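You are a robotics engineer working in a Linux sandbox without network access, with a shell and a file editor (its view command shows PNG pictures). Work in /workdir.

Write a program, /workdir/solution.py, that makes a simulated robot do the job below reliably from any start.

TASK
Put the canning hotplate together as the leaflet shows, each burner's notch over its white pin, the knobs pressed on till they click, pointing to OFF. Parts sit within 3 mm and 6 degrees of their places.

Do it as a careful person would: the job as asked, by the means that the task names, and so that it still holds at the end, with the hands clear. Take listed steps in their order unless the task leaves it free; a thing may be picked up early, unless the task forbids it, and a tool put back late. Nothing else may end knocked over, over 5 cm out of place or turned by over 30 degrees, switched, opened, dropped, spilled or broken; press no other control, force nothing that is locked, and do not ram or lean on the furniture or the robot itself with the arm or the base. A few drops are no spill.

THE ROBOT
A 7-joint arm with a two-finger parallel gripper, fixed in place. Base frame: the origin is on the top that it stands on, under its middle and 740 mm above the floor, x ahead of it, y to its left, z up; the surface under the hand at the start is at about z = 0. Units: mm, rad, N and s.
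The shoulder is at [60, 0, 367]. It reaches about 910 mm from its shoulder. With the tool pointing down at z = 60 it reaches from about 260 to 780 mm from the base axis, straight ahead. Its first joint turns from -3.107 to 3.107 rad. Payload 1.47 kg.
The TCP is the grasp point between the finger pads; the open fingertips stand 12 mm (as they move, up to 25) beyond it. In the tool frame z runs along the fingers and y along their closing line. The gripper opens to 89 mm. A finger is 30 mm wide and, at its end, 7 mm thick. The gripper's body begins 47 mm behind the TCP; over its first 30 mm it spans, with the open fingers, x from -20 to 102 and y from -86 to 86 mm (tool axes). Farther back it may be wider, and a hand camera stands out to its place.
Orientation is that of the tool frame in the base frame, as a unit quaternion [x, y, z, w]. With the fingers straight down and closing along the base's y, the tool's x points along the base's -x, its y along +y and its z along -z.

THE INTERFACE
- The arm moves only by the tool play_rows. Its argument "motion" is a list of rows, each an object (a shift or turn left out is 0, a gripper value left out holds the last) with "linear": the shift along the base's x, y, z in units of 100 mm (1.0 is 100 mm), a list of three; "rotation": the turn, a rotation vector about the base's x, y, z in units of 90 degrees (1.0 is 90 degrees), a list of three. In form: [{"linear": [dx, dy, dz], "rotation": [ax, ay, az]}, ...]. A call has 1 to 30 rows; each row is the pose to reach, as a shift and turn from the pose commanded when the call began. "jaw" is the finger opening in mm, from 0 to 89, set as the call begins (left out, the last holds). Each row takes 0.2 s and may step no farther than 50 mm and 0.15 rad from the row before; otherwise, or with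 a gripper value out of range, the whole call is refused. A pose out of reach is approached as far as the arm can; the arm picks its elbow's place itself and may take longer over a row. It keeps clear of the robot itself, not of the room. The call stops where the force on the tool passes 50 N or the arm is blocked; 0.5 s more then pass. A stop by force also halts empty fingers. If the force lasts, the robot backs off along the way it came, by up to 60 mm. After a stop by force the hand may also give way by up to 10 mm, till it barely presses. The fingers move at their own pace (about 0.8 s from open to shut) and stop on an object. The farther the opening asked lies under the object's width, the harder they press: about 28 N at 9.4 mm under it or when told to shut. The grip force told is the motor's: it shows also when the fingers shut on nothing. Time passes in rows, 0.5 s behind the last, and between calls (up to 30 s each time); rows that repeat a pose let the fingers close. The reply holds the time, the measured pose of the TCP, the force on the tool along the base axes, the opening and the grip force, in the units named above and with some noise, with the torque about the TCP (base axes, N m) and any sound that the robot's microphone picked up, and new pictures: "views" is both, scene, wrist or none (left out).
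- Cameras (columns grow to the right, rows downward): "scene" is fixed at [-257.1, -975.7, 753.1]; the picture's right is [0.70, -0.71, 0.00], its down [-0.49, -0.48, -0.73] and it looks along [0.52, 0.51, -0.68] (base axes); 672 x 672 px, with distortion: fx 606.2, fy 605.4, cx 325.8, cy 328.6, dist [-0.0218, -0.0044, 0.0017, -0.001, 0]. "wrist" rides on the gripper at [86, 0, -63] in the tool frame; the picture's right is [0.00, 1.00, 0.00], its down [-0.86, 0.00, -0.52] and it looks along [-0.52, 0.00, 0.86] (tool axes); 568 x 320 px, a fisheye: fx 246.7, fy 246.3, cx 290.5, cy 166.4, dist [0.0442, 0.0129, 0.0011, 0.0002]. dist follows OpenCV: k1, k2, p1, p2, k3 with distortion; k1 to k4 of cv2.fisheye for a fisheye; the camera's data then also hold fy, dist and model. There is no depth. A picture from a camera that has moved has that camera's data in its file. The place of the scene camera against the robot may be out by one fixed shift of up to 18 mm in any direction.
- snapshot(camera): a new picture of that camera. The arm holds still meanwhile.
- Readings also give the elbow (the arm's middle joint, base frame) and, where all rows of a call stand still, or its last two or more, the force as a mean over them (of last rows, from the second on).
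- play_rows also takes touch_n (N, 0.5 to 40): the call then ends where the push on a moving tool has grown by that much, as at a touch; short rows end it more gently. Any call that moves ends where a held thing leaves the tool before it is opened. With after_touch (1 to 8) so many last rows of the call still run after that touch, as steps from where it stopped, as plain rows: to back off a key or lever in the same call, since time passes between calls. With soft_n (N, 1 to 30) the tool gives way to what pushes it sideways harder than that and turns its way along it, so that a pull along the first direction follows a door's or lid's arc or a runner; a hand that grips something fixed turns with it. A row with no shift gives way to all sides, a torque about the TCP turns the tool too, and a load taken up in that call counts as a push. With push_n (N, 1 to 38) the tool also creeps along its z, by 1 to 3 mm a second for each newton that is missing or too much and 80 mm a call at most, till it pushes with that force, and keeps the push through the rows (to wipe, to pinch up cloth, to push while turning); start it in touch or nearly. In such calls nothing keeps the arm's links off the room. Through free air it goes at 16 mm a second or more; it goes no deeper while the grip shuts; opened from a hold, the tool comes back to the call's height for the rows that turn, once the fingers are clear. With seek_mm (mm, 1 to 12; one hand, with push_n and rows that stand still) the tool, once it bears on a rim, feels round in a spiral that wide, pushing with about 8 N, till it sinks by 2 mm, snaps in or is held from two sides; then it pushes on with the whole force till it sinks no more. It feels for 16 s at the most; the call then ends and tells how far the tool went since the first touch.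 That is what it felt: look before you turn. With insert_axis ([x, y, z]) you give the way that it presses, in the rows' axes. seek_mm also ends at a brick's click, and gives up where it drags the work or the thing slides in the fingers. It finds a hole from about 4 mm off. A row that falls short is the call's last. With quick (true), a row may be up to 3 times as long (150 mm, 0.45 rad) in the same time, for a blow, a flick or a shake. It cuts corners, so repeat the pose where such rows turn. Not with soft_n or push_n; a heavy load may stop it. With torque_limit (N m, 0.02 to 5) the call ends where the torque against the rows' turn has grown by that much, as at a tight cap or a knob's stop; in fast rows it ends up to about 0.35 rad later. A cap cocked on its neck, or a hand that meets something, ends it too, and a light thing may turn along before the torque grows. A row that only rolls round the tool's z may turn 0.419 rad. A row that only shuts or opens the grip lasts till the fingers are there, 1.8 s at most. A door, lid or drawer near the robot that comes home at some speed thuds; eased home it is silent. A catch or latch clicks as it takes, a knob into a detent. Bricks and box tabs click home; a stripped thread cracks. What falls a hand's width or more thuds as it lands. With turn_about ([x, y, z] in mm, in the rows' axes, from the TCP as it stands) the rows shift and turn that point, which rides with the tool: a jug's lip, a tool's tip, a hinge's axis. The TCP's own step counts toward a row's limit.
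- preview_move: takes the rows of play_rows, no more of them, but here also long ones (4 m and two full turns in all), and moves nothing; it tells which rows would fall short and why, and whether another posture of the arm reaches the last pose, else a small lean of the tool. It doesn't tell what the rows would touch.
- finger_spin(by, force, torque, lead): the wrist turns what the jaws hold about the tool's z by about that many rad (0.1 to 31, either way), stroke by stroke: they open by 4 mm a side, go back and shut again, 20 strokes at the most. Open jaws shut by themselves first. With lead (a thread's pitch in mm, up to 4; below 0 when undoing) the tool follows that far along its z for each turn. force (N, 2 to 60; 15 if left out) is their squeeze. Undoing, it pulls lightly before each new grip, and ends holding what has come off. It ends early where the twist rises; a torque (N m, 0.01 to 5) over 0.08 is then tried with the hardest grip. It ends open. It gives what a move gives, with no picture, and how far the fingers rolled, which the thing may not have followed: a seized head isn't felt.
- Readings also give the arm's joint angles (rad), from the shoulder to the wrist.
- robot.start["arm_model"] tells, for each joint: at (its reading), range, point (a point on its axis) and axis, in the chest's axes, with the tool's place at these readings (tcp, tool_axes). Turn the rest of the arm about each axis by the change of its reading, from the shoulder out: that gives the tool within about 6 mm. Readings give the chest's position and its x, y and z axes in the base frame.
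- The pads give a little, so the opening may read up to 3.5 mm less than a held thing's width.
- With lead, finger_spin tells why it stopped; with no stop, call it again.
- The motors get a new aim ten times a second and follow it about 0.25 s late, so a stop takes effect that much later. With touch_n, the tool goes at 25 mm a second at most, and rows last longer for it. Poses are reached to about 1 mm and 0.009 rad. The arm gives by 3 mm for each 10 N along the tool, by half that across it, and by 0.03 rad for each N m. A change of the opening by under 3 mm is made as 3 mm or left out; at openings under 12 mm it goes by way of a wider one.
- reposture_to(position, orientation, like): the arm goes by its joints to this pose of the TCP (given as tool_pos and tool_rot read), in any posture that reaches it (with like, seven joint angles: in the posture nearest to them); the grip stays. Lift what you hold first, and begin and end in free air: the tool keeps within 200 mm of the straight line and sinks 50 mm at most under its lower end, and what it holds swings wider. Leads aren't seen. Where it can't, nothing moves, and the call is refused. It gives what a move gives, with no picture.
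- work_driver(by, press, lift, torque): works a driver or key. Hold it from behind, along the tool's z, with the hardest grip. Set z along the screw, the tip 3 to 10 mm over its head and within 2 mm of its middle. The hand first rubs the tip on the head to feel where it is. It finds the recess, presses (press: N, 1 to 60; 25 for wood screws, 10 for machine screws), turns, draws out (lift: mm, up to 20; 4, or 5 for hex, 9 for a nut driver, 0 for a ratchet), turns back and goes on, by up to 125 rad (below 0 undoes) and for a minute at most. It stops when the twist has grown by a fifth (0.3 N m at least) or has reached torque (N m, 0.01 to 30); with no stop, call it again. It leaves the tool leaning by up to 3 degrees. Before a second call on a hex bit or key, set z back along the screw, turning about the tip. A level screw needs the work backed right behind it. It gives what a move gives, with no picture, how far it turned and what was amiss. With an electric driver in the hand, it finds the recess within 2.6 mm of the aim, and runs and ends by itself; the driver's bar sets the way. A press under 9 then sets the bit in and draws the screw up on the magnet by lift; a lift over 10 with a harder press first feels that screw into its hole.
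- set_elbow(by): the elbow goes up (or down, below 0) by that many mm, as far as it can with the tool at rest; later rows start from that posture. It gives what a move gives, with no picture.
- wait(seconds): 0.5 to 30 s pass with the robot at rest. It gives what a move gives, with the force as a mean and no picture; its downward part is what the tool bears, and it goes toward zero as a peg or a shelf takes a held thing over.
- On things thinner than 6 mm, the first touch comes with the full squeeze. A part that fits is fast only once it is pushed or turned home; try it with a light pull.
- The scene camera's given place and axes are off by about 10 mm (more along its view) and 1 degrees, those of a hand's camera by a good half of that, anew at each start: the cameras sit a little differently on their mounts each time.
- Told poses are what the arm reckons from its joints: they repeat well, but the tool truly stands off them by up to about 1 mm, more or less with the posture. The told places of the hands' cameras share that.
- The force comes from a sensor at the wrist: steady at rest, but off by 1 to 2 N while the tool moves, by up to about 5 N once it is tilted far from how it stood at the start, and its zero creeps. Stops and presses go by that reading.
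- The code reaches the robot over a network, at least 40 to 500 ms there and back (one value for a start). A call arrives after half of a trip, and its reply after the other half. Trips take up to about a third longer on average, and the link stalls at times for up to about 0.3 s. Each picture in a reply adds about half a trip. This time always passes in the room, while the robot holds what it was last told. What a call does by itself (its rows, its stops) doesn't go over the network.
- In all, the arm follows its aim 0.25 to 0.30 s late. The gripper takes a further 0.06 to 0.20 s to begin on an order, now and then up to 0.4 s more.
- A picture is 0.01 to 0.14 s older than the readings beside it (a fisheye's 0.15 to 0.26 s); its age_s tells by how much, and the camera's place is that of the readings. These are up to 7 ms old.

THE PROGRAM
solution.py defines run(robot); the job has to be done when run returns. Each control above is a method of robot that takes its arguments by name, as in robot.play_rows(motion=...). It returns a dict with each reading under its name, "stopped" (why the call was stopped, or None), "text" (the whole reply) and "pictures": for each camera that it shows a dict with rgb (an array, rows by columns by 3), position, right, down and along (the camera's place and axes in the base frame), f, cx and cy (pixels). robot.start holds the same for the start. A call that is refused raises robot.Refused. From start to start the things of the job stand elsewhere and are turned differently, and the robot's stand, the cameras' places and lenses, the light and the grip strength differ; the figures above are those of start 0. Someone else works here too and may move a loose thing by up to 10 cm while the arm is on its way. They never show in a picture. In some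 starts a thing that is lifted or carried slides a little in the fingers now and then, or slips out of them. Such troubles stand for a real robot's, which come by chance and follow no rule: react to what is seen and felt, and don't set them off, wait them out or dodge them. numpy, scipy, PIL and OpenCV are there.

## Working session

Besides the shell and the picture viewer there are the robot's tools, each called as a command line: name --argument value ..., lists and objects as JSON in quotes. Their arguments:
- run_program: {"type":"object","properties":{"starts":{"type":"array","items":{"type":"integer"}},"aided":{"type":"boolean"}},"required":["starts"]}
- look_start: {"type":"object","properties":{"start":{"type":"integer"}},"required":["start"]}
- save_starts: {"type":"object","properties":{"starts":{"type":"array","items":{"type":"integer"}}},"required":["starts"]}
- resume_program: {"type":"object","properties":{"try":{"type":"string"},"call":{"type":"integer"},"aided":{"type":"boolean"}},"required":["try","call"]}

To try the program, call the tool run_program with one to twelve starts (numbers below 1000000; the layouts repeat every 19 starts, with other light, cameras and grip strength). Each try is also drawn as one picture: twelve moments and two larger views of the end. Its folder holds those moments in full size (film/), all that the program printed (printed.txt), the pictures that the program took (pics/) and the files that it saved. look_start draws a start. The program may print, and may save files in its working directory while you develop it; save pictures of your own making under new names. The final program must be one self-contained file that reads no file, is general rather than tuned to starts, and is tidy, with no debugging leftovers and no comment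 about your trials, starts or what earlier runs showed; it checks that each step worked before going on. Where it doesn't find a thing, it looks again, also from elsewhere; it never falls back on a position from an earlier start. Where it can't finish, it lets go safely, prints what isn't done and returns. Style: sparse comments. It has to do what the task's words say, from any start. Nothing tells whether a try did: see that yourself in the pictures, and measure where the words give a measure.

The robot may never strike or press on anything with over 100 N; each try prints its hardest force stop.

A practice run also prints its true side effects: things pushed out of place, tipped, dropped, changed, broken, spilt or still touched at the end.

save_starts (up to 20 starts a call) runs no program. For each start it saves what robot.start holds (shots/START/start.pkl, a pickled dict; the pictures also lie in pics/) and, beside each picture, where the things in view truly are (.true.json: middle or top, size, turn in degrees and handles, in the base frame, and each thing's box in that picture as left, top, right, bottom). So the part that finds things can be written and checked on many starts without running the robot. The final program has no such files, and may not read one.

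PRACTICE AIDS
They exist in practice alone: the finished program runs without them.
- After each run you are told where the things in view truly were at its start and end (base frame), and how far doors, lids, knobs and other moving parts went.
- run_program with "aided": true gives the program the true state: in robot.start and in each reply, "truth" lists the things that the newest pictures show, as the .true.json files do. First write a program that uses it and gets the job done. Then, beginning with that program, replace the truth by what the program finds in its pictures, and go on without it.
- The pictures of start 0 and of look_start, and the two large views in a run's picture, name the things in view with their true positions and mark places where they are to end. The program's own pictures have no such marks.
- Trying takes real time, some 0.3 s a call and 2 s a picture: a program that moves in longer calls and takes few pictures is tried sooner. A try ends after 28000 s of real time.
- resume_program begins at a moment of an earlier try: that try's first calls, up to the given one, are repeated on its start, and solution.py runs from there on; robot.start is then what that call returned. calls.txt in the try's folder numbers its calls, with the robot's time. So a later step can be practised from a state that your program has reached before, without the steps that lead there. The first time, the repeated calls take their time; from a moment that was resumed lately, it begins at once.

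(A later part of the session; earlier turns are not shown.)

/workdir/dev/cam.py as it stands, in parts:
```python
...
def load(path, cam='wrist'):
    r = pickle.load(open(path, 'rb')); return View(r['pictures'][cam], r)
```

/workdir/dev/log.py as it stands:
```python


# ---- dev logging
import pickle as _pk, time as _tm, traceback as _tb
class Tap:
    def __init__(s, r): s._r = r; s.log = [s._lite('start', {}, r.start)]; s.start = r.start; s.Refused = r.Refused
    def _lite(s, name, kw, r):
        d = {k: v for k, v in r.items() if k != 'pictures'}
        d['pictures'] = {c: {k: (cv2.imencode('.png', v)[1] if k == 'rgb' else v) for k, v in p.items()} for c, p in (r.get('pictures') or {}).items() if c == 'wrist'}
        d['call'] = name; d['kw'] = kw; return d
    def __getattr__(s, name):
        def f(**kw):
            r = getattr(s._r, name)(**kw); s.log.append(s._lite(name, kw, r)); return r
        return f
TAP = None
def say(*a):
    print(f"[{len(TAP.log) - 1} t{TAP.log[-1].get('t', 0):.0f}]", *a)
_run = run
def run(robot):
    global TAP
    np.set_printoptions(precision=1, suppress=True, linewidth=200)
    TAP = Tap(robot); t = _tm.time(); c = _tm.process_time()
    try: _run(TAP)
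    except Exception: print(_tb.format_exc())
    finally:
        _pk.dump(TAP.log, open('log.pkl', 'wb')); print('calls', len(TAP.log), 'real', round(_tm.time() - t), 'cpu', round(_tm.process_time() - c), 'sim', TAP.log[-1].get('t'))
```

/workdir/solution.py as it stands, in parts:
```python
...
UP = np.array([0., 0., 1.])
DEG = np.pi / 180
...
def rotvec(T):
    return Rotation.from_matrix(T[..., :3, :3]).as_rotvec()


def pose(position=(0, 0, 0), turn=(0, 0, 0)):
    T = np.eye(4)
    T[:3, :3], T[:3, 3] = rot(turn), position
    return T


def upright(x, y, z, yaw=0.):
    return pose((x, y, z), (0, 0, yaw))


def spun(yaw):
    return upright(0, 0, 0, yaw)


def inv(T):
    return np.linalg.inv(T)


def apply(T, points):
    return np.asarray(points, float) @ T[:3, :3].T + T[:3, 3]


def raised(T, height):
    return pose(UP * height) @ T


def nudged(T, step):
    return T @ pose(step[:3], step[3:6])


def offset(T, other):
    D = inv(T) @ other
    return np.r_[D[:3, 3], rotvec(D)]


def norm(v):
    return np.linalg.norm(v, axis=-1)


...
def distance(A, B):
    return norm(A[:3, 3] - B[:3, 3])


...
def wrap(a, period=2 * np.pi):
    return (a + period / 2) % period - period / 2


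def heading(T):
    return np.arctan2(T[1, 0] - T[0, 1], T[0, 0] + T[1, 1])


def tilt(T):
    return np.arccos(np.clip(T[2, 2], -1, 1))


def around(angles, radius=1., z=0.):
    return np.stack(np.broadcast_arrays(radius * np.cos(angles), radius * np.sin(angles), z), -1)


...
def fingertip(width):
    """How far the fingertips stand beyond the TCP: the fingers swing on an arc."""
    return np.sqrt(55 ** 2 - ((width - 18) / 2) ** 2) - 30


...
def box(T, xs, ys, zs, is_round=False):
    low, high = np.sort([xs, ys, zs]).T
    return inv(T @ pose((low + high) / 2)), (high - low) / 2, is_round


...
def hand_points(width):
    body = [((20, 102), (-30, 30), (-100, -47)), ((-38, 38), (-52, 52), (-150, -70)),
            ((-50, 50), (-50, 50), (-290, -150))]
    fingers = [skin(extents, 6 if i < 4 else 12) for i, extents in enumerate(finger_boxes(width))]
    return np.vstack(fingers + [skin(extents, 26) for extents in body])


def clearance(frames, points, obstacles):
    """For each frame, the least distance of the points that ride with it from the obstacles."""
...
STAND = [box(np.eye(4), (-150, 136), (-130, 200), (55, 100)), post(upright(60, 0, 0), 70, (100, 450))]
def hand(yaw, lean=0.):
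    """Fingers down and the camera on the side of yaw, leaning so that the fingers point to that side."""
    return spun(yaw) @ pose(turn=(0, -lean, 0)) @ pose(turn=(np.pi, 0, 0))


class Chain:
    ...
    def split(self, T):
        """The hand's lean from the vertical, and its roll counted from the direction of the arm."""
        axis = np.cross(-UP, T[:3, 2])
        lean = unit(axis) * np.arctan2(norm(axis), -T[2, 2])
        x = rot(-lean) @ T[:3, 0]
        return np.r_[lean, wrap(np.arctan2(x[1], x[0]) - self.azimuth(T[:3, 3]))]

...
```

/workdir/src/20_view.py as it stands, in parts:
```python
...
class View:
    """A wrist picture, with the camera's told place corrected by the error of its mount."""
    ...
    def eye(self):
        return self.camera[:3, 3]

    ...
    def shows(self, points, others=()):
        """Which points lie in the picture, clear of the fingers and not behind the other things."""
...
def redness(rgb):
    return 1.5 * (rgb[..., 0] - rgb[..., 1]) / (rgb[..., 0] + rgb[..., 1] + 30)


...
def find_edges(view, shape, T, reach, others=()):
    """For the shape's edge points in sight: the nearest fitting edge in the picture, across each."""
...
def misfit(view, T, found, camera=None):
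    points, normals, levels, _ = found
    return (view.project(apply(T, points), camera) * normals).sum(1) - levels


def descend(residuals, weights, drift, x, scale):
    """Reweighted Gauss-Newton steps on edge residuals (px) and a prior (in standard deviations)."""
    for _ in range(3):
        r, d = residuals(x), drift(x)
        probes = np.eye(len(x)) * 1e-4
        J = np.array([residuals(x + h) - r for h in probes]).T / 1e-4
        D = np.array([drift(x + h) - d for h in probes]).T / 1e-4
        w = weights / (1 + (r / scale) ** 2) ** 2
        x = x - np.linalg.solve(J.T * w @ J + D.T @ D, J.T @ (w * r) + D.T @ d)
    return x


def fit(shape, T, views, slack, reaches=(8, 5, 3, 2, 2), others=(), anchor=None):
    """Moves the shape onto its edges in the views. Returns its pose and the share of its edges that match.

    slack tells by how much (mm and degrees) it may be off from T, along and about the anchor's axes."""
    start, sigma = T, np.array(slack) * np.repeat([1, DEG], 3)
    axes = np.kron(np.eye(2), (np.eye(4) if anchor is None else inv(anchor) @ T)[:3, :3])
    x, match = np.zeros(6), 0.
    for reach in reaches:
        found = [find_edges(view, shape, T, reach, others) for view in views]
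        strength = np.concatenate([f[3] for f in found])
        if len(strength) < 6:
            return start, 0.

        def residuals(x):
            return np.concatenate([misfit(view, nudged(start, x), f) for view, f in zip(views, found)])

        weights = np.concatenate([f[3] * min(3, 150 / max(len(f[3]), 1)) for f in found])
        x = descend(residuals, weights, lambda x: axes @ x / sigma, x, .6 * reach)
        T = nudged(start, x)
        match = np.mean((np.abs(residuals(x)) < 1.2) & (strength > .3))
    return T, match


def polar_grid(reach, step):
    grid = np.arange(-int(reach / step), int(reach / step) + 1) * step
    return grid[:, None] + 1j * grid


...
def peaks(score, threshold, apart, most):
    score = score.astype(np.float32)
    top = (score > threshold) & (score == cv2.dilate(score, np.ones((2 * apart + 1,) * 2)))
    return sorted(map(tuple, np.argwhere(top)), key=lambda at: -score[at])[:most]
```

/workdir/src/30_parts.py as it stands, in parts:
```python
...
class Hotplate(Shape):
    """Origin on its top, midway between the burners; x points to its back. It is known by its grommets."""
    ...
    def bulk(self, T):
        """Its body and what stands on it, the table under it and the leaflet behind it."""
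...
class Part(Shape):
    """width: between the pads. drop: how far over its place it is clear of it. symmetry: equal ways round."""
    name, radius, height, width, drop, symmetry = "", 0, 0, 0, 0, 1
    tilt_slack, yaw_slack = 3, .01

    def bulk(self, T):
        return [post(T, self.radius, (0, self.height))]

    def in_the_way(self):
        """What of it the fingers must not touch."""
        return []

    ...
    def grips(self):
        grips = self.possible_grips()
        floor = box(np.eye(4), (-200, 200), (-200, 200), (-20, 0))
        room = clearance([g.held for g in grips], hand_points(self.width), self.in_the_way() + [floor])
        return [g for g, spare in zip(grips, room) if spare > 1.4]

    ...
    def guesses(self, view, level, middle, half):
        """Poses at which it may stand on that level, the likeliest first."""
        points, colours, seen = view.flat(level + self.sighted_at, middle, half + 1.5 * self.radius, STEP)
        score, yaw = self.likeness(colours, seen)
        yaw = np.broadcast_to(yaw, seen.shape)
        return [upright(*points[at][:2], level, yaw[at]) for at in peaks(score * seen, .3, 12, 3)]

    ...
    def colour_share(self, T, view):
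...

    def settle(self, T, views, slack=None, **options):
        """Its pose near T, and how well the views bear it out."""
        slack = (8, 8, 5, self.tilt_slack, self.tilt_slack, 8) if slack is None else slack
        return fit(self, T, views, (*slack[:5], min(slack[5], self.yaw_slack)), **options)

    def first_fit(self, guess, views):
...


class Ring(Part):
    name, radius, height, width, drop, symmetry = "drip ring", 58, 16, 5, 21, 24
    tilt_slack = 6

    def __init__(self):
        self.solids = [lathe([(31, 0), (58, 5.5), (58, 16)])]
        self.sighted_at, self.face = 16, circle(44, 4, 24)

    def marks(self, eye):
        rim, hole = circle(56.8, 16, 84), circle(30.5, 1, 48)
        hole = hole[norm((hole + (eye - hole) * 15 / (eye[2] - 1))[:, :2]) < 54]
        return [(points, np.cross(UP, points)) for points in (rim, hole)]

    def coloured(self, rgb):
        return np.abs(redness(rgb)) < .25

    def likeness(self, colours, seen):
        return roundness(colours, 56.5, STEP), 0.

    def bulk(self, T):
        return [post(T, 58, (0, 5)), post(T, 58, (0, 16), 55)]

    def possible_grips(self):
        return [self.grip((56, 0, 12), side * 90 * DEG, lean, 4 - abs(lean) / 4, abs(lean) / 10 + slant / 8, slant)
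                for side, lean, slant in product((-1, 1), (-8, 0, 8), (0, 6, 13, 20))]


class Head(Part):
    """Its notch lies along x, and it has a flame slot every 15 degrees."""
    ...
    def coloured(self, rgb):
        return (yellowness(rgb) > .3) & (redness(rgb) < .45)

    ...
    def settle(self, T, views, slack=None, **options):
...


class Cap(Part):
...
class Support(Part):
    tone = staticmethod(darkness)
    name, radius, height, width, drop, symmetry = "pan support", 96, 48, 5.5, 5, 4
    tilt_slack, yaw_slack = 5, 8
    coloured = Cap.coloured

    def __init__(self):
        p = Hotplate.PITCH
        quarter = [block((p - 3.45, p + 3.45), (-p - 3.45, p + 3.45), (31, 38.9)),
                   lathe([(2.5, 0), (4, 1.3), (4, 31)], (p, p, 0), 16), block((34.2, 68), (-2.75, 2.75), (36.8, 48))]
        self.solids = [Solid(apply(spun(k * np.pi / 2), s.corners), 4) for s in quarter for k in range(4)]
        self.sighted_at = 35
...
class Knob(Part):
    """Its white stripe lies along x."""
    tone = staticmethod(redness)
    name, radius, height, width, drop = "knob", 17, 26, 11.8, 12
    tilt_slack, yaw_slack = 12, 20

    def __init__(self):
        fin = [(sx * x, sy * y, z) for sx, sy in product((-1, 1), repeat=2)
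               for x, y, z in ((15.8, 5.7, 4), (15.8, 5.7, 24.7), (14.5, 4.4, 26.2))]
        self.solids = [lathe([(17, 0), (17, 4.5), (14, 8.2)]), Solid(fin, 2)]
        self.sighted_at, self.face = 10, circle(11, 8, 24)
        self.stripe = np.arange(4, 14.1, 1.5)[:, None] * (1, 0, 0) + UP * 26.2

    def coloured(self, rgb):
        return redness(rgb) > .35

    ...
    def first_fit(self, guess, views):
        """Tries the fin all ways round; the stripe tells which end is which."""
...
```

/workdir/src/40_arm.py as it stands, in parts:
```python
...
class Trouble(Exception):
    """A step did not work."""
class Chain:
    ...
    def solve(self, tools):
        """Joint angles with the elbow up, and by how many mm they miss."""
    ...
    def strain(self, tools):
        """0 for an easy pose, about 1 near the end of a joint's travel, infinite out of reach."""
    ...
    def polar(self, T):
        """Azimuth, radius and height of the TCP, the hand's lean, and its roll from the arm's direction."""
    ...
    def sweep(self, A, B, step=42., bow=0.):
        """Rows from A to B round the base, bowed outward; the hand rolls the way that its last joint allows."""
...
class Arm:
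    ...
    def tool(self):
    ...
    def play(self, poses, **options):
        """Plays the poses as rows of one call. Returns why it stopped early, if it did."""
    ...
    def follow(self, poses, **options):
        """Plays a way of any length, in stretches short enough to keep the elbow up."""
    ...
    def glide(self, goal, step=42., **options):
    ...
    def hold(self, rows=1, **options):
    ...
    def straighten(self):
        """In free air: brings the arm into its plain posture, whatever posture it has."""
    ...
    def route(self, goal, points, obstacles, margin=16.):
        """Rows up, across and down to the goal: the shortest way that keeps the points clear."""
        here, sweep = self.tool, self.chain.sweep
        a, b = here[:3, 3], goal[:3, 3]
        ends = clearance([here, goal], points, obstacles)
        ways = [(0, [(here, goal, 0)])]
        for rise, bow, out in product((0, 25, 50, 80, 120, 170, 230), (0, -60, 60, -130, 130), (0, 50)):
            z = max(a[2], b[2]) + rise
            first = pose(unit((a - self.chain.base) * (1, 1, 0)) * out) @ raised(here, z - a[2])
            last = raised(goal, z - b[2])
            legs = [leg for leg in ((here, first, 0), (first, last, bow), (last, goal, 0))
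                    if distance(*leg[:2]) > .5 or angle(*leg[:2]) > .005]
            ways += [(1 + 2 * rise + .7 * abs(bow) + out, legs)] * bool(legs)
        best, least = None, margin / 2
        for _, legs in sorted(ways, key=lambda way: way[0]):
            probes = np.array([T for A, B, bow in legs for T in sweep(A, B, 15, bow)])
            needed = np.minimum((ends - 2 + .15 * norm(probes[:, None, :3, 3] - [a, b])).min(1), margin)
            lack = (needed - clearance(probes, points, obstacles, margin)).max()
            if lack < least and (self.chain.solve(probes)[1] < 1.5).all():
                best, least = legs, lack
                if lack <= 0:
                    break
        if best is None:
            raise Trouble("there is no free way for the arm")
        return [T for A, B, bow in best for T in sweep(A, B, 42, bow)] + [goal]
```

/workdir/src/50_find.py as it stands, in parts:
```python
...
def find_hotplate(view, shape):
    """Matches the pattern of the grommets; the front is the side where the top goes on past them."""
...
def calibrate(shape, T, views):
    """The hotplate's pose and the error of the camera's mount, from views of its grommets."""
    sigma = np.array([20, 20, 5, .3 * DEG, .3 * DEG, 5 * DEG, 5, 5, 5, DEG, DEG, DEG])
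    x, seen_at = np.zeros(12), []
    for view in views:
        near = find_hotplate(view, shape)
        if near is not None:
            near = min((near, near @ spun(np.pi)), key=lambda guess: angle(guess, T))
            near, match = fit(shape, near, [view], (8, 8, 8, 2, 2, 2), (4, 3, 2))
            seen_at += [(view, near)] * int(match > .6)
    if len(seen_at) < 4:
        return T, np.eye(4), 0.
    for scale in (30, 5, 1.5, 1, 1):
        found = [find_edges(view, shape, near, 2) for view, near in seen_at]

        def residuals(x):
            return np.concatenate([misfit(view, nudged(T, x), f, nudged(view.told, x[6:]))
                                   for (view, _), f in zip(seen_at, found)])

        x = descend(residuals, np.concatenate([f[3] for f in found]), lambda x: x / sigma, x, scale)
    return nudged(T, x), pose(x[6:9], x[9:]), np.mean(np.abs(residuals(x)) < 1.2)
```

```bash
cd /workdir; python3 - <<'E'
p='src/20_view.py'; s=open(p).read()
old=s[s.index("def fit("):s.index("def polar_grid")]
new='''def fit(shape, T, views, slack, reaches=(8, 5, 3, 2, 2), others=(), anchor=None):
    """Moves the shape onto its edges in the views. Returns its pose and the share of its edges that match.

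    slack tells by how much (mm and degrees) it may be off from T, along and about the anchor's axes."""
    anchor = T if anchor is None else anchor
    rest, sigma = inv(anchor) @ T, np.r_[slack[:3], np.multiply(slack[3:], DEG), .3]
    x, match = np.zeros(7), 0.
    for reach in reaches:
        found = [find_edges(view, shape, T, reach, others) for view in views]
        strength = np.concatenate([f[3] for f in found])
        if len(strength) < 6:
            return anchor @ rest, 0.

        def residuals(x):  # x[6] is the blur that makes a thing look larger or smaller
            return np.concatenate([misfit(view, nudged(anchor, x) @ rest, f) for view, f in zip(views, found)]) + x[6]

        weights = np.concatenate([f[3] * min(3, 150 / max(len(f[3]), 1)) for f in found])
        x = descend(residuals, weights, sigma, x, .6 * reach)
        T = nudged(anchor, x) @ rest
        match = np.mean((np.abs(residuals(x)) < 1.2) & (strength > .3))
    return T, match


'''
s=s.replace(old,new)
old=s[s.index("def descend("):s.index("def fit(")]
new='''def descend(residuals, weights, sigma, x, scale):
    """Reweighted Gauss-Newton steps on edge residuals (px), with a prior of sigma round x = 0."""
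    for _ in range(3):
        r = residuals(x)
        J = np.array([residuals(x + h) - r for h in np.eye(len(x)) * 1e-4]).T / 1e-4
        w = weights / (1 + (r / scale) ** 2) ** 2
        x = x - np.linalg.solve(J.T * w @ J + np.diag(sigma ** -2), J.T @ (w * r) + x / sigma ** 2)
    return x


'''
s=s.replace(old,new)
s=s.replace("return 1.5 * (rgb[..., 0] - rgb[..., 1]) / (rgb[..., 0] + rgb[..., 1] + 30)","return np.log((rgb[..., 0] + 15) / (rgb[..., 1] + 15))")
open(p,'w').write(s)
p='src/50_find.py'; s=open(p).read()
s=s.replace("lambda x: x / sigma, x","sigma, x")
open(p,'w').write(s)
p='src/30_parts.py'; s=open(p).read()
s=s.replace("np.abs(redness(rgb)) < .25","np.abs(redness(rgb)) < .33").replace("(redness(rgb) < .45)","(redness(rgb) < .6)").replace("return redness(rgb) > .35","return redness(rgb) > .55")
s=s.replace("tilt_slack, yaw_slack = 3, .01","tilt_slack, yaw_slack, least_score = 3, .01, .6")
s=s.replace("peaks(score * seen, .3, 12, 3)","peaks(score * seen, self.least_score, 12, 3)")
s=s.replace("tilt_slack, yaw_slack = 5, 8","tilt_slack, yaw_slack, least_score = 5, 8, .4").replace("tilt_slack, yaw_slack = 12, 20","tilt_slack, yaw_slack, least_score = 10, 20, .4")
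s=s.replace("    tilt_slack = 6\n","    tilt_slack, least_score = 5, .52\n")
s=s.replace("slack = (8, 8, 5, self","slack = (8, 8, 4, self")
open(p,'w').write(s)
p='src/40_arm.py'; s=open(p).read()
s=s.replace("(0, -60, 60, -130, 130), (0, 50))","(0, -60, 60, -130, 130), (0, 80))")
open(p,'w').write(s)
E
cat > src/60_job.py <<'E'


# ---------------------------------------------------------------- looking round

class Item:
    """One of the parts: its pose where known, and its place on the hotplate once it has it."""

    def __init__(self, shape):
        self.shape, self.T, self.last_seen, self.place = shape, None, None, None

    @property
    def middle(self):
        return apply(self.T, UP * self.shape.height / 2)


class Bench:
    """What is known of the table, and the looking that tells it."""

    def __init__(self, arm, shapes):
        self.arm, self.mount = arm, np.eye(4)
        first = View(arm.reply, self.mount)
        self.camera = inv(first.tool) @ first.told
        self.hotplate, self.plate, self.items = Hotplate(), None, [Item(shape) for shape in shapes]

    def known(self, but=None):
        return [item for item in self.items if item is not but and item.T is not None]

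    def obstacles(self, but=None):
        if self.plate is None:
            return STAND + [box(np.eye(4), (-2000, 2000), (-2000, 2000), (-400, 262))]
        things = [thing for item in self.known(but) for thing in item.shape.bulk(item.T)]
        return STAND + self.hotplate.bulk(self.plate) + things

    def screens(self, but=None):
        """The other parts, as far as they may hide something."""
        return [(item.shape.solids, item.T, .97) for item in self.known(but) if not isinstance(item.shape, Ring)]

    def travel(self, goal, width):
        rows = self.arm.route(goal, hand_points(round(self.arm.width), round(width)), self.obstacles())
        stopped = self.arm.follow(rows, jaw=float(width))
        if stopped:
            raise Trouble(f"the arm did not get there ({stopped})")

    def view(self):
        self.arm.hold(views="wrist")
        return View(self.arm.reply, self.mount)

    def look(self, target, span, roll=None, lean=15 * DEG):
        """A picture of the target from that far off, with the hand near that roll and lean."""
        chain = self.arm.chain
        roll = chain.polar(self.arm.tool)[6] if roll is None else roll
        choices = np.array(list(product(np.arange(-135, 136, 15), (-26, -12, 0, 12, 24, 34)))) * DEG
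        for span in span * np.array([1, 1.3, .8, 1.7]):
            sight = apply(self.camera, np.array([0, -.1, 1]) * span)
            tools = np.array([pose(target) @ hand(chain.azimuth(target) + r, l) @ pose(-sight) for r, l in choices])
            cost = chain.strain(tools) + np.abs(choices - (roll, lean)) @ (.5, 2)
            cost += np.maximum(25 - clearance(tools, hand_points(89), self.obstacles()), 0) / 2
            if cost.min() < 5:
                self.travel(tools[np.argmin(cost)], 89)
                return self.view()
        raise Trouble("there is no place to look from")

    def find_plate(self):
        chain, self.plate = self.arm.chain, None
        self.arm.glide(raised(self.arm.tool, max(0, 335 - self.arm.tool[2, 3])))
        self.arm.straighten()
        here = chain.azimuth(self.arm.tool[:3, 3])
        azimuths = sorted(np.arange(-135, 136, 45) * DEG, key=lambda a: abs(a - here * .7))
        for radius, azimuth in product((440, 600), azimuths):
            view = self.look(chain.base + around(azimuth, radius, 60), 400, 0, 24 * DEG)
            self.plate = find_hotplate(view, self.hotplate)
            if self.plate is not None:
                stands = ((260, 0, 24), (200, 105, 24), (260, 90, -26), (260, 0, -26), (200, -75, 24), (260, -120, -26))
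                views = [self.look(self.plate[:3, 3], span, roll * DEG, lean * DEG) for span, roll, lean in stands]
                self.plate, self.mount, match = calibrate(self.hotplate, self.plate, views)
                say('plate', self.plate[:3, 3], (rotvec(self.plate) / DEG).round(2).tolist(), self.mount[:3, 3], match)  # DEV
                if match > .7:
                    return
                self.plate, self.mount = None, np.eye(4)
        raise Trouble("the hotplate was not found")

    def may_lie(self, T):
        """On the table it cannot be in the hotplate or on the leaflet; higher up it is on the hotplate."""
        x, y, z = apply(inv(self.plate), T[:3, 3])
        if z > -30:
            return -160 < x < 100 and abs(y) < 195
        return not (-140 < x < 80 and abs(y) < 175) and not (x > 150 and abs(y) < 200)

    def note(self, view, middle, half, shapes=None, levels=(4,)):
        """Updates the loose parts from a picture, and returns those that it shows."""
        shown = []
        loose = [item for item in self.items if item.place is None]
        for shape, level in product(shapes or dict.fromkeys(item.shape for item in loose), levels):
            for guess in shape.guesses(view, level, middle, half):
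                kin = [item for item in loose if item.shape is shape and item not in shown]
                taken = [item for item in self.known() if item.shape is shape and item not in kin]
                if not kin or not self.may_lie(guess) or any(norm((i.T - guess)[:2, 3]) < 25 for i in taken):
                    continue
                T, match = shape.first_fit(guess, [view])
                say('   sight', shape.name, T[:3, 3], f'tilt {tilt(T) / DEG:.0f} m {match:.2f} c {shape.colour_share(T, view):.1f}')  # DEV
                if match > .7 and abs(T[2, 3] - level) < 12 and shape.colour_share(T, view) > .5:
                    item = min(kin, key=lambda item: 160 if item.T is None else distance(item.T, T))
                    if item.T is None or distance(item.T, T) < 160:
                        item.T, item.last_seen = T, T[:3, 3]
                        shown.append(item)
        return shown

    def search(self, wanted):
        """Looks over the table, from one place after another, till the wanted parts are found."""
        spots = [item.last_seen for item in wanted if item.last_seen is not None]
        spots += [apply(self.plate, (x, y, -45)) for x, y in ((-30, -340), (-30, 340), (-40, 0), (-230, -250), (-230, 250),
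                                                              (60, -480), (60, 480), (-300, 0))]
        for (roll, span), spot in product(((-45, 380), (70, 300)), spots):
            try:
                view = self.look(spot, span, roll * DEG, 24 * DEG)
            except Trouble:
                continue
            self.note(view, spot, 300, levels=(4, 62) if any(item.last_seen is not None for item in wanted) else (4,))
            if all(item.T is not None for item in wanted):
                return
        raise Trouble("not found: " + ", ".join(item.shape.name for item in wanted if item.T is None))

    def examine(self, item):
        """A close picture that shows the part, wherever it has got to."""
        for _ in range(4):
            if item.T is None:
                self.search([item])
            aim = item.middle
            view = self.look(aim, 125 + 1.3 * item.shape.radius)
            if item not in self.note(view, aim, 150, levels=(4,) if item.T[2, 3] < 35 else (item.T[2, 3],)):
                item.T = None
            elif norm(item.middle - aim) < 30:
                return view
        raise Trouble(f"the {item.shape.name} could not be made out")


# ---------------------------------------------------------------- the job

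class Fitter(Bench):
    """Takes parts up and puts them in their places."""

    def plan(self, item, seat):
        """The easiest grip that serves both where the part lies and at its seat, and how it is then seated."""
        shape, chain = item.shape, self.arm.chain
        turns = np.array([spun(2 * np.pi * k / shape.symmetry) for k in range(shape.symmetry)])
        points, obstacles = hand_points(round(shape.width), round(shape.width) + 14), self.obstacles(item)

        def costs(T, grips):
            tools = (T @ turns @ np.array(grips)[:, None]).reshape(-1, 4, 4)
            backs = tools @ pose(-UP * STANDOFF)
            cost = np.maximum(chain.strain(tools), chain.strain(backs))
            fine = np.isfinite(cost)
            room = np.minimum(*[clearance(frames[fine], points, obstacles, 10.) for frames in (tools, backs)])
            cost[fine] += np.where(room > 2, ((10 - room) / 6) ** 2, np.inf)
            return cost.reshape(len(grips), -1), np.array([chain.polar(T)[6] for T in tools]).reshape(len(grips), -1)

        taking, roll_from = costs(item.T, [grip.entry for grip in shape.grips])
        putting, roll_to = costs(seat, [grip.held for grip in shape.grips])
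        total = taking[:, :, None] + putting[:, None] + .15 * np.abs(roll_from[:, :, None] - roll_to[:, None])
        total += np.array([grip.cost for grip in shape.grips])[:, None, None]
        g, k, n = np.unravel_index(np.argmin(total), total.shape)
        say('plan', shape.name, f'cost {total[g, k, n]:.1f} = {shape.grips[g].cost:.1f} + {taking[g, k]:.1f} + {putting[g, n]:.1f}', 'rolls', round(roll_from[g, k] / DEG), round(roll_to[g, n] / DEG), 'lean', round(180 - tilt(shape.grips[g].entry) / DEG))  # DEV
        if np.isinf(total[g, k, n]):
            raise Trouble(f"there is no way to grip the {shape.name}")
        return turns[k], shape.grips[g], seat @ turns[n]

    def holds(self, shape):
        return abs(self.arm.width - shape.width + .5) < 3 and self.arm.reply["grasp_force"] > 8

    def take(self, item, seat):
        """Returns the tool's pose in the frame of the part that it now holds, and the seat to go with it."""
        arm, shape = self.arm, item.shape
        first = self.examine(item)
        turn, grip, seat = self.plan(item, seat)
        self.travel(item.T @ turn @ grip.entry @ pose(-UP * STANDOFF), shape.width + 14)
        second = self.view()
        T, match = shape.settle(item.T, [first, second], (4, 4, 4, 8, 8, 6), others=self.screens(item))
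        still = shape.settle(T, [second], (1, 1, 1, 1, 1, 1), reaches=(2,), others=self.screens(item))[1]
        say('take', shape.name, T[:3, 3], f'tilt {tilt(T) / DEG:.1f} m {match:.2f} still {still:.2f} moved', offset(item.T, T) * [1, 1, 1, 57, 57, 57], truth_of(self, item, T))  # DEV
        if still < .5:
            raise Trouble(f"the {shape.name} has moved")
        item.T = T @ turn
        goal = item.T @ grip.entry
        near = goal @ pose(-UP * (STANDOFF - 8))
        touched = arm.play(arm.chain.sweep(arm.tool, near, 5) + arm.chain.sweep(near, goal, 5) + [goal], touch_n=6)
        if not touched:
            arm.hold(jaw=0)
        say('shut', arm.width, arm.reply['grasp_force'], touched, offset(goal, arm.tool) * [1, 1, 1, 57, 57, 57], arm.reply['ft_force'])  # DEV
        if touched or not self.holds(shape):
            self.let_go(shape)
            raise Trouble(f"the {shape.name} was not gripped")
        return grip.held, seat

    def let_go(self, shape):
        self.arm.hold(jaw=float(min(89, max(self.arm.width, shape.width) + 12)))
        self.arm.glide(self.arm.tool @ pose(-UP * STANDOFF), 12)

    def check_hold(self, item, stopped=None):
        if not self.holds(item.shape):
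            raise Trouble(f"the {item.shape.name} slipped out of the fingers")
        if stopped:
            raise Trouble(f"the {item.shape.name} could not be carried ({stopped})")

    def carry(self, item, held, goal):
        arm, shape = self.arm, item.shape
        self.check_hold(item, arm.glide(raised(arm.tool, 12), 5))
        points = np.vstack([hand_points(round(shape.width)), apply(inv(held), shape.points)])
        self.check_hold(item, arm.follow(arm.route(goal @ held, points, self.obstacles(item))))

    def line_up(self, item, held, seat):
        """Brings the part right over its seat, seeing both in one picture. Returns how it is held, and the seat."""
        arm, shape = self.arm, item.shape
        local = inv(self.plate) @ seat
        for _ in range(5):
            view = self.view()
            self.check_hold(item)
            pads = view.tool @ pose(UP * (fingertip(shape.width) - 6))
            T, match = shape.settle(view.tool @ inv(held), [view], (4, 1, 4, 3, 7, 3), anchor=pads, reaches=(12, 8, 5, 3, 2, 2))
            plate, seen = fit(self.hotplate, self.plate, [view], (1, 1, .7, .1, .1, .2), (4, 3, 2),
                              self.screens(item) + [(shape.solids, T, 9.)])
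            say('hand', f'm {match:.2f}', offset(inv(held), inv(view.tool) @ T) * [1, 1, 1, 57, 57, 57], f'plate {seen:.2f}', offset(self.plate, plate) * [1, 1, 1, 57, 57, 57], arm.reply['ft_force'], arm.reply['wrist_torque'], truth_of(self, item, T))  # DEV
            held, seat = inv(T) @ view.tool, plate @ local
            hover = raised(seat, shape.drop + 7)
            error = offset(hover, T)
            if norm(error[:2]) < 1.5 and abs(error[2]) < 3 and norm(error[3:]) < 2 * DEG:
                break
            self.check_hold(item, arm.glide(hover @ held, 10))
        return held, seat

    def lower(self, item, held, seat):
        """Lets the part down onto its seat, and tells whether it went home."""
        arm, shape = self.arm, item.shape
        above, below = raised(seat, shape.drop + 3) @ held, raised(seat, -4) @ held

        def gap():
            return (arm.tool @ inv(held) - seat)[2, 3]

        stopped = arm.play(arm.chain.sweep(arm.tool, above, 2) + [above] + arm.chain.sweep(above, below, 1.2), touch_n=3)
        say('down', f'gap {gap():.1f}', offset(seat, arm.tool @ inv(held)) * [1, 1, 1, 57, 57, 57], (stopped or '')[:60], arm.reply['ft_force'], arm.reply['wrist_torque'])  # DEV
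        self.check_hold(item)
        if isinstance(shape, Knob):
            heard = "snap" in arm.reply["text"]
            arm.hold(10, push_n=34, seek_mm=3, insert_axis=[0, 0, -1])
            say('press', f'gap {gap():.1f}', extra(arm.reply))  # DEV
            return heard or "snap" in arm.reply["text"]
        if gap() > 2.5:
            arm.hold(5, push_n=8, seek_mm=3, insert_axis=[0, 0, -1])
            say('seek', f'gap {gap():.1f}', extra(arm.reply))  # DEV
        return gap() < 2.5

    def sits(self, item, seat, view):
        shape = item.shape
        plate = fit(self.hotplate, self.plate, [view], (1, 1, .7, .1, .1, .2), (4, 3, 2), self.screens())[0]
        seat = plate @ inv(self.plate) @ seat
        item.T, match = shape.settle(seat, [view], (3, 3, 3, 3, 3, 5), others=self.screens(item))
        error = offset(seat, item.T)
        say('sits', shape.name, f'm {match:.2f}', error * [1, 1, 1, 57, 57, 57], truth_of(self, item, item.T))  # DEV
        return match > .5 and norm(error[:3]) < 2.8 and norm(error[3:]) < 5 * DEG

    def install(self, shape, place):
        """Puts a loose part of that shape at the place, given in the hotplate's frame."""
        loose = [item for item in self.items if item.shape is shape and item.place is None]
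        item = min(loose, key=lambda item: np.inf if item.T is None else distance(item.T, self.plate @ place))
        held, seat = self.take(item, self.plate @ place)
        self.carry(item, held, raised(seat, shape.drop + 25))
        for _ in range(3):
            held, seat = self.line_up(item, held, seat)
            if self.lower(item, held, seat):
                break
            self.check_hold(item, self.arm.glide(raised(seat, shape.drop + 9) @ held, 6))
        item.T = seat
        self.let_go(shape)
        if not self.sits(item, seat, self.view()):
            say('NOT SEATED')  # DEV
        item.place = place


STANDOFF = 40


def leaflet_steps():
    left, right = Hotplate.seats
    ring, support, knob = Ring(), Support(), Knob()
    return [(ring, pose(left)), (ring, pose(right)),
            (Head("large", 28), upright(*left[:2], 2, np.pi)), (Head("small", 22), upright(*right[:2], 2, np.pi)),
            (Cap("large", 29), pose(left + 18 * UP)), (Cap("small", 23), pose(right + 18 * UP)),
            (support, pose(left)), (support, pose(right)),
            (knob, pose(Hotplate.stems[0] + 2 * UP)), (knob, pose(Hotplate.stems[1] + 2 * UP))]


def run(robot):
    steps = leaflet_steps()
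    fitter = Fitter(Arm(robot), [shape for shape, _ in steps])
    fitter.find_plate()
    fitter.search(fitter.items)
    for shape, place in steps:
        fitter.install(shape, place)
    fitter.look(fitter.plate[:3, 3], 300, 0, 24 * DEG)
E
python3 - <<'E'
p='/workdir/dev/log.py'; s=open(p).read()
s=s.replace("_run = run\n",'''def extra(r):
    std = ('t','tool_pos','tool_rot','ft_force','wrist_torque','width','grasp_force','joint angles','elbow','chest position','chest axes',"joints allow a turn about the tool's z of",'truth')
    return [l[:200] for l in r['text'].split('\\n') if l.split(':')[0] not in std]
def truth_of(b, item, T):
    c = [t for t in b.arm.reply.get('truth', []) if item.shape.name in t['name']]
    if not c: return ''
    m = apply(T, UP * item.shape.height / 2); t = min(c, key=lambda t: norm(t['centre'] - m))
    y = wrap(heading(T) / DEG - t['yaw'] - (-90 if 'head' in t['name'] else 90), 360 / item.shape.symmetry)
    return f"ERR {m - t['centre']} tilt {t['tilt']}" + (f" yaw {y:.1f}" if item.shape.symmetry < 9 else '')
class Watchdog(BaseException): pass
def _bark(*a): raise Watchdog()
_run = run
''')
s=s.replace("    try: _run(TAP)\n    except Exception: print","""    import signal
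    try: signal.signal(signal.SIGVTALRM, _bark); signal.setitimer(signal.ITIMER_VIRTUAL, 600)
    except Exception as e: print('no watchdog', e)
    try: _run(TAP)
    except (Exception, Watchdog): print""")
s=s.replace("r = getattr(s._r, name)(**kw); s.log","""
            if len(s.log) > 700: raise Watchdog()
            r = getattr(s._r, name)(**kw); s.log""")
open(p,'w').write(s)
E
cat > dev/build.sh <<'E'
#!/bin/bash
cd /workdir
if [ "$1" = final ]; then cat src/*.py | grep -v '# DEV$' > solution.py; else cat src/*.py dev/log.py > solution.py; fi
python3 -m py_compile solution.py && wc -l solution.py
E
chmod +x dev/build.sh; dev/build.sh
cd dev; cat > t10.py <<'E'
# offline planner test on all layouts, from the true poses
from lib import *
import lib, json, time
lib.say=lambda *a: print('     ',*a) if '-v' in sys.argv else OUT.append(a[2].split()[1]+'/'+str(a[-1]))
class R: pass
def setup(s):
    r=R(); r.start=pickle.load(open(f'/workdir/shots/{s}/start.pkl','rb'))
    steps=leaflet_steps(); F=Fitter(Arm(r),[sh for sh,_ in steps])
    tr=json.load(open(f'/workdir/shots/{s}/pics/000_scene.true.json'))['things']
    hp=[t for t in tr if t['name']=='canning hotplate'][0]
    F.plate=upright(*hp['centre'][:2],58,(hp['yaw']+90)*DEG)@pose((19.7,0,0))
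    for it in F.items:
        c=[t for t in tr if it.shape.name in t['name']]; t=max(c,key=lambda t:t['centre'][1]); tr.remove(t)
        it.T=upright(*t['centre'][:2],t['centre'][2]-it.shape.height/2,(t['yaw']+(-90 if 'head' in t['name'] else 90))*DEG)
    return F,steps
if __name__=='__main__':
  for s in [int(a) for a in sys.argv[1:] if a.isdigit()] or range(19):
    F,steps=setup(s); OUT=[]; t0=time.time()
    for it,(sh,place) in zip(F.items,steps):
        try:
            turn,grip,seat=F.plan(it,F.plate@place)
            T=raised(it.T@turn@grip.held,12); F.arm.reply=dict(tool_pos=T[:3,3],tool_rot=Rotation.from_matrix(T[:3,:3]).as_quat())
            pts=np.vstack([hand_points(round(sh.width)),apply(inv(grip.held),sh.points)])
            rows=F.arm.route(raised(seat,sh.drop+25)@grip.held,pts,F.obstacles(it))
            OUT.append(f'({len(rows)},{max((r@inv(grip.held))[2,3] for r in rows):.0f})')
        except Trouble as e: OUT.append('!!'+str(e))
        it.T=F.plate@place; it.place=place
    print(s,' '.join(OUT),round(time.time()-t0))
E
timeout 550 python3 t10.py
```

```text
1197 solution.py
0 1.4/6 (16,104) 0.2/0 (13,104) 1.1/0 (12,95) 1.2/0 (14,95) inf/24 !!there is no way to grip the large burner cap 2.7/24 (9,107) 0.7/10 (18,113) 0.7/20 (14,138) 3.7/24 (11,122) 1.7/0 (27,97) 8
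1 1.4/6 (14,104) 0.6/0 (14,104) 1.1/0 (12,95) 1.5/0 (19,95) inf/24 !!there is no way to grip the large burner cap 3.1/24 (9,107) 0.7/10 (20,113) 0.5/10 (13,113) 3.7/24 (11,122) 1.5/0 (17,97) 8
2 1.4/6 (14,104) 0.7/0 (14,104) 1.1/0 (12,95) 1.4/0 (22,120) inf/24 !!there is no way to grip the large burner cap 2.7/24 (9,107) 0.7/10 (20,113) 0.5/10 (13,113) 3.8/24 (9,97) 1.5/0 (16,97) 6
3 1.4/6 (17,104) 1.0/6 (14,104) 1.2/0 (12,95) 1.4/0 (15,120) inf/24 !!there is no way to grip the large burner cap 2.7/24 (9,107) 0.7/10 (19,113) 0.7/20 (13,113) 3.7/24 (10,122) 1.5/0 (17,97) 8
4 0.2/0 (13,104) 0.2/0 (14,104) 1.2/0 (17,95) 1.5/0 (15,95) inf/24 !!there is no way to grip the large burner cap 3.3/24 (17,107) 0.7/10 (19,113) 0.4/0 (22,113) 1.3/0 (9,97) 1.8/16 (10,97) 6
5 1.4/6 (14,104) 1.0/6 (14,104) 1.1/0 (12,95) 1.5/0 (17,120) inf/24 !!there is no way to grip the large burner cap 3.3/24 (9,107) 0.7/10 (20,208) 0.5/10 (13,113) 3.7/24 (11,122) 1.3/0 (8,97) 9
6 1.4/6 (14,104) 0.3/0 (13,104) 1.2/0 (12,95) 1.9/0 (16,95) inf/24 !!there is no way to grip the large burner cap 2.7/24 (9,107) 0.6/10 (19,113) 0.5/10 (13,113) 3.8/24 (11,122) 1.7/0 (24,97) 8
7 1.4/6 (17,104) 0.3/0 (14,104) 1.6/0 (25,95) 1.2/0 (15,95) inf/24 !!there is no way to grip the large burner cap 2.7/24 (9,107) 0.7/10 (15,113) 0.9/20 (14,113) 3.8/24 (11,122) 1.4/0 (16,97) 8
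8 1.4/6 (15,104) 0.2/0 (13,104) 1.1/0 (13,95) 1.8/0 (26,95) inf/24 !!there is no way to grip the large burner cap 2.7/24 (9,107) 0.7/10 (19,113) 1.0/20 (13,113) 3.8/24 (11,122) 1.6/0 (23,97) 6
9 1.4/6 (14,104) 0.2/0 (12,104) 1.1/0 (12,95) 1.9/0 (14,95) inf/24 !!there is no way to grip the large burner cap 3.0/24 (9,107) 0.7/10 (19,113) 0.6/20 (13,113) 3.8/24 (11,122) 1.6/0 (21,97) 6
10 1.4/6 (16,104) 0.3/0 (14,104) 1.3/0 (18,95) 1.2/0 (14,95) inf/24 !!there is no way to grip the large burner cap 2.7/24 (9,107) 0.7/10 (19,113) 1.0/20 (14,138) 3.7/24 (11,122) 1.4/0 (15,97) 8
11 1.4/6 (14,104) 0.2/0 (13,104) 1.1/0 (13,95) 1.3/0 (16,95) inf/24 !!there is no way to grip the large burner cap 2.7/24 (9,107) 0.7/10 (21,208) 0.7/10 (17,208) 2.2/8 (18,122) 1.3/0 (8,97) 10
12 0.2/0 (14,104) 0.2/0 (15,104) 1.2/0 (13,95) 1.1/0 (15,120) inf/24 !!there is no way to grip the large burner cap 2.7/24 (9,107) 0.7/10 (23,208) 0.4/0 (23,113) 1.7/16 (11,122) 1.5/0 (18,97) 8
13 0.2/0 (13,104) 0.2/0 (13,104) 1.1/0 (13,95) 1.6/0 (14,95) inf/24 !!there is no way to grip the large burner cap 2.7/24 (9,107) 0.7/10 (21,113) 0.4/0 (18,113) 3.5/24 (11,122) 1.6/0 (20,97) 8
14 1.4/6 (16,104) 0.2/0 (13,104) 2.0/0 (29,95) 1.7/0 (16,120) inf/24 !!there is no way to grip the large burner cap inf/24 !!there is no way to grip the small burner cap 0.7/10 (20,138) 0.8/20 (15,168) 3.8/24 (11,122) 1.6/0 (22,97) 8
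15 1.4/6 (16,104) 0.2/0 (13,104) 1.2/0 (13,95) 1.7/0 (26,120) inf/24 !!there is no way to grip the large burner cap 2.8/24 (8,107) 0.7/10 (20,113) 1.3/30 (13,113) 3.7/24 (11,122) 1.6/0 (21,97) 7
16 1.4/6 (14,104) 0.2/0 (12,104) 1.4/0 (18,95) 2.8/12 (37,120) inf/24 !!there is no way to grip the large burner cap 2.7/24 (9,107) 0.6/10 (20,113) 0.7/20 (17,113) 3.8/24 (11,122) 1.3/0 (9,97) 8
17 1.4/6 (14,104) 0.3/0 (13,104) 1.3/0 (17,95) 2.1/0 (23,95) inf/24 !!there is no way to grip the large burner cap 2.7/24 (8,107) 0.7/10 (23,168) 1.4/20 (14,113) 3.8/24 (11,122) 1.5/0 (15,97) 8
18 1.4/6 (14,104) 0.8/0 (13,104) 1.2/0 (12,95) 1.5/0 (33,120) inf/24 !!there is no way to grip the large burner cap 2.7/24 (9,107) 0.6/10 (18,113) 2.1/30 (15,113) 3.8/24 (9,97) 1.5/0 (14,97) 6
```

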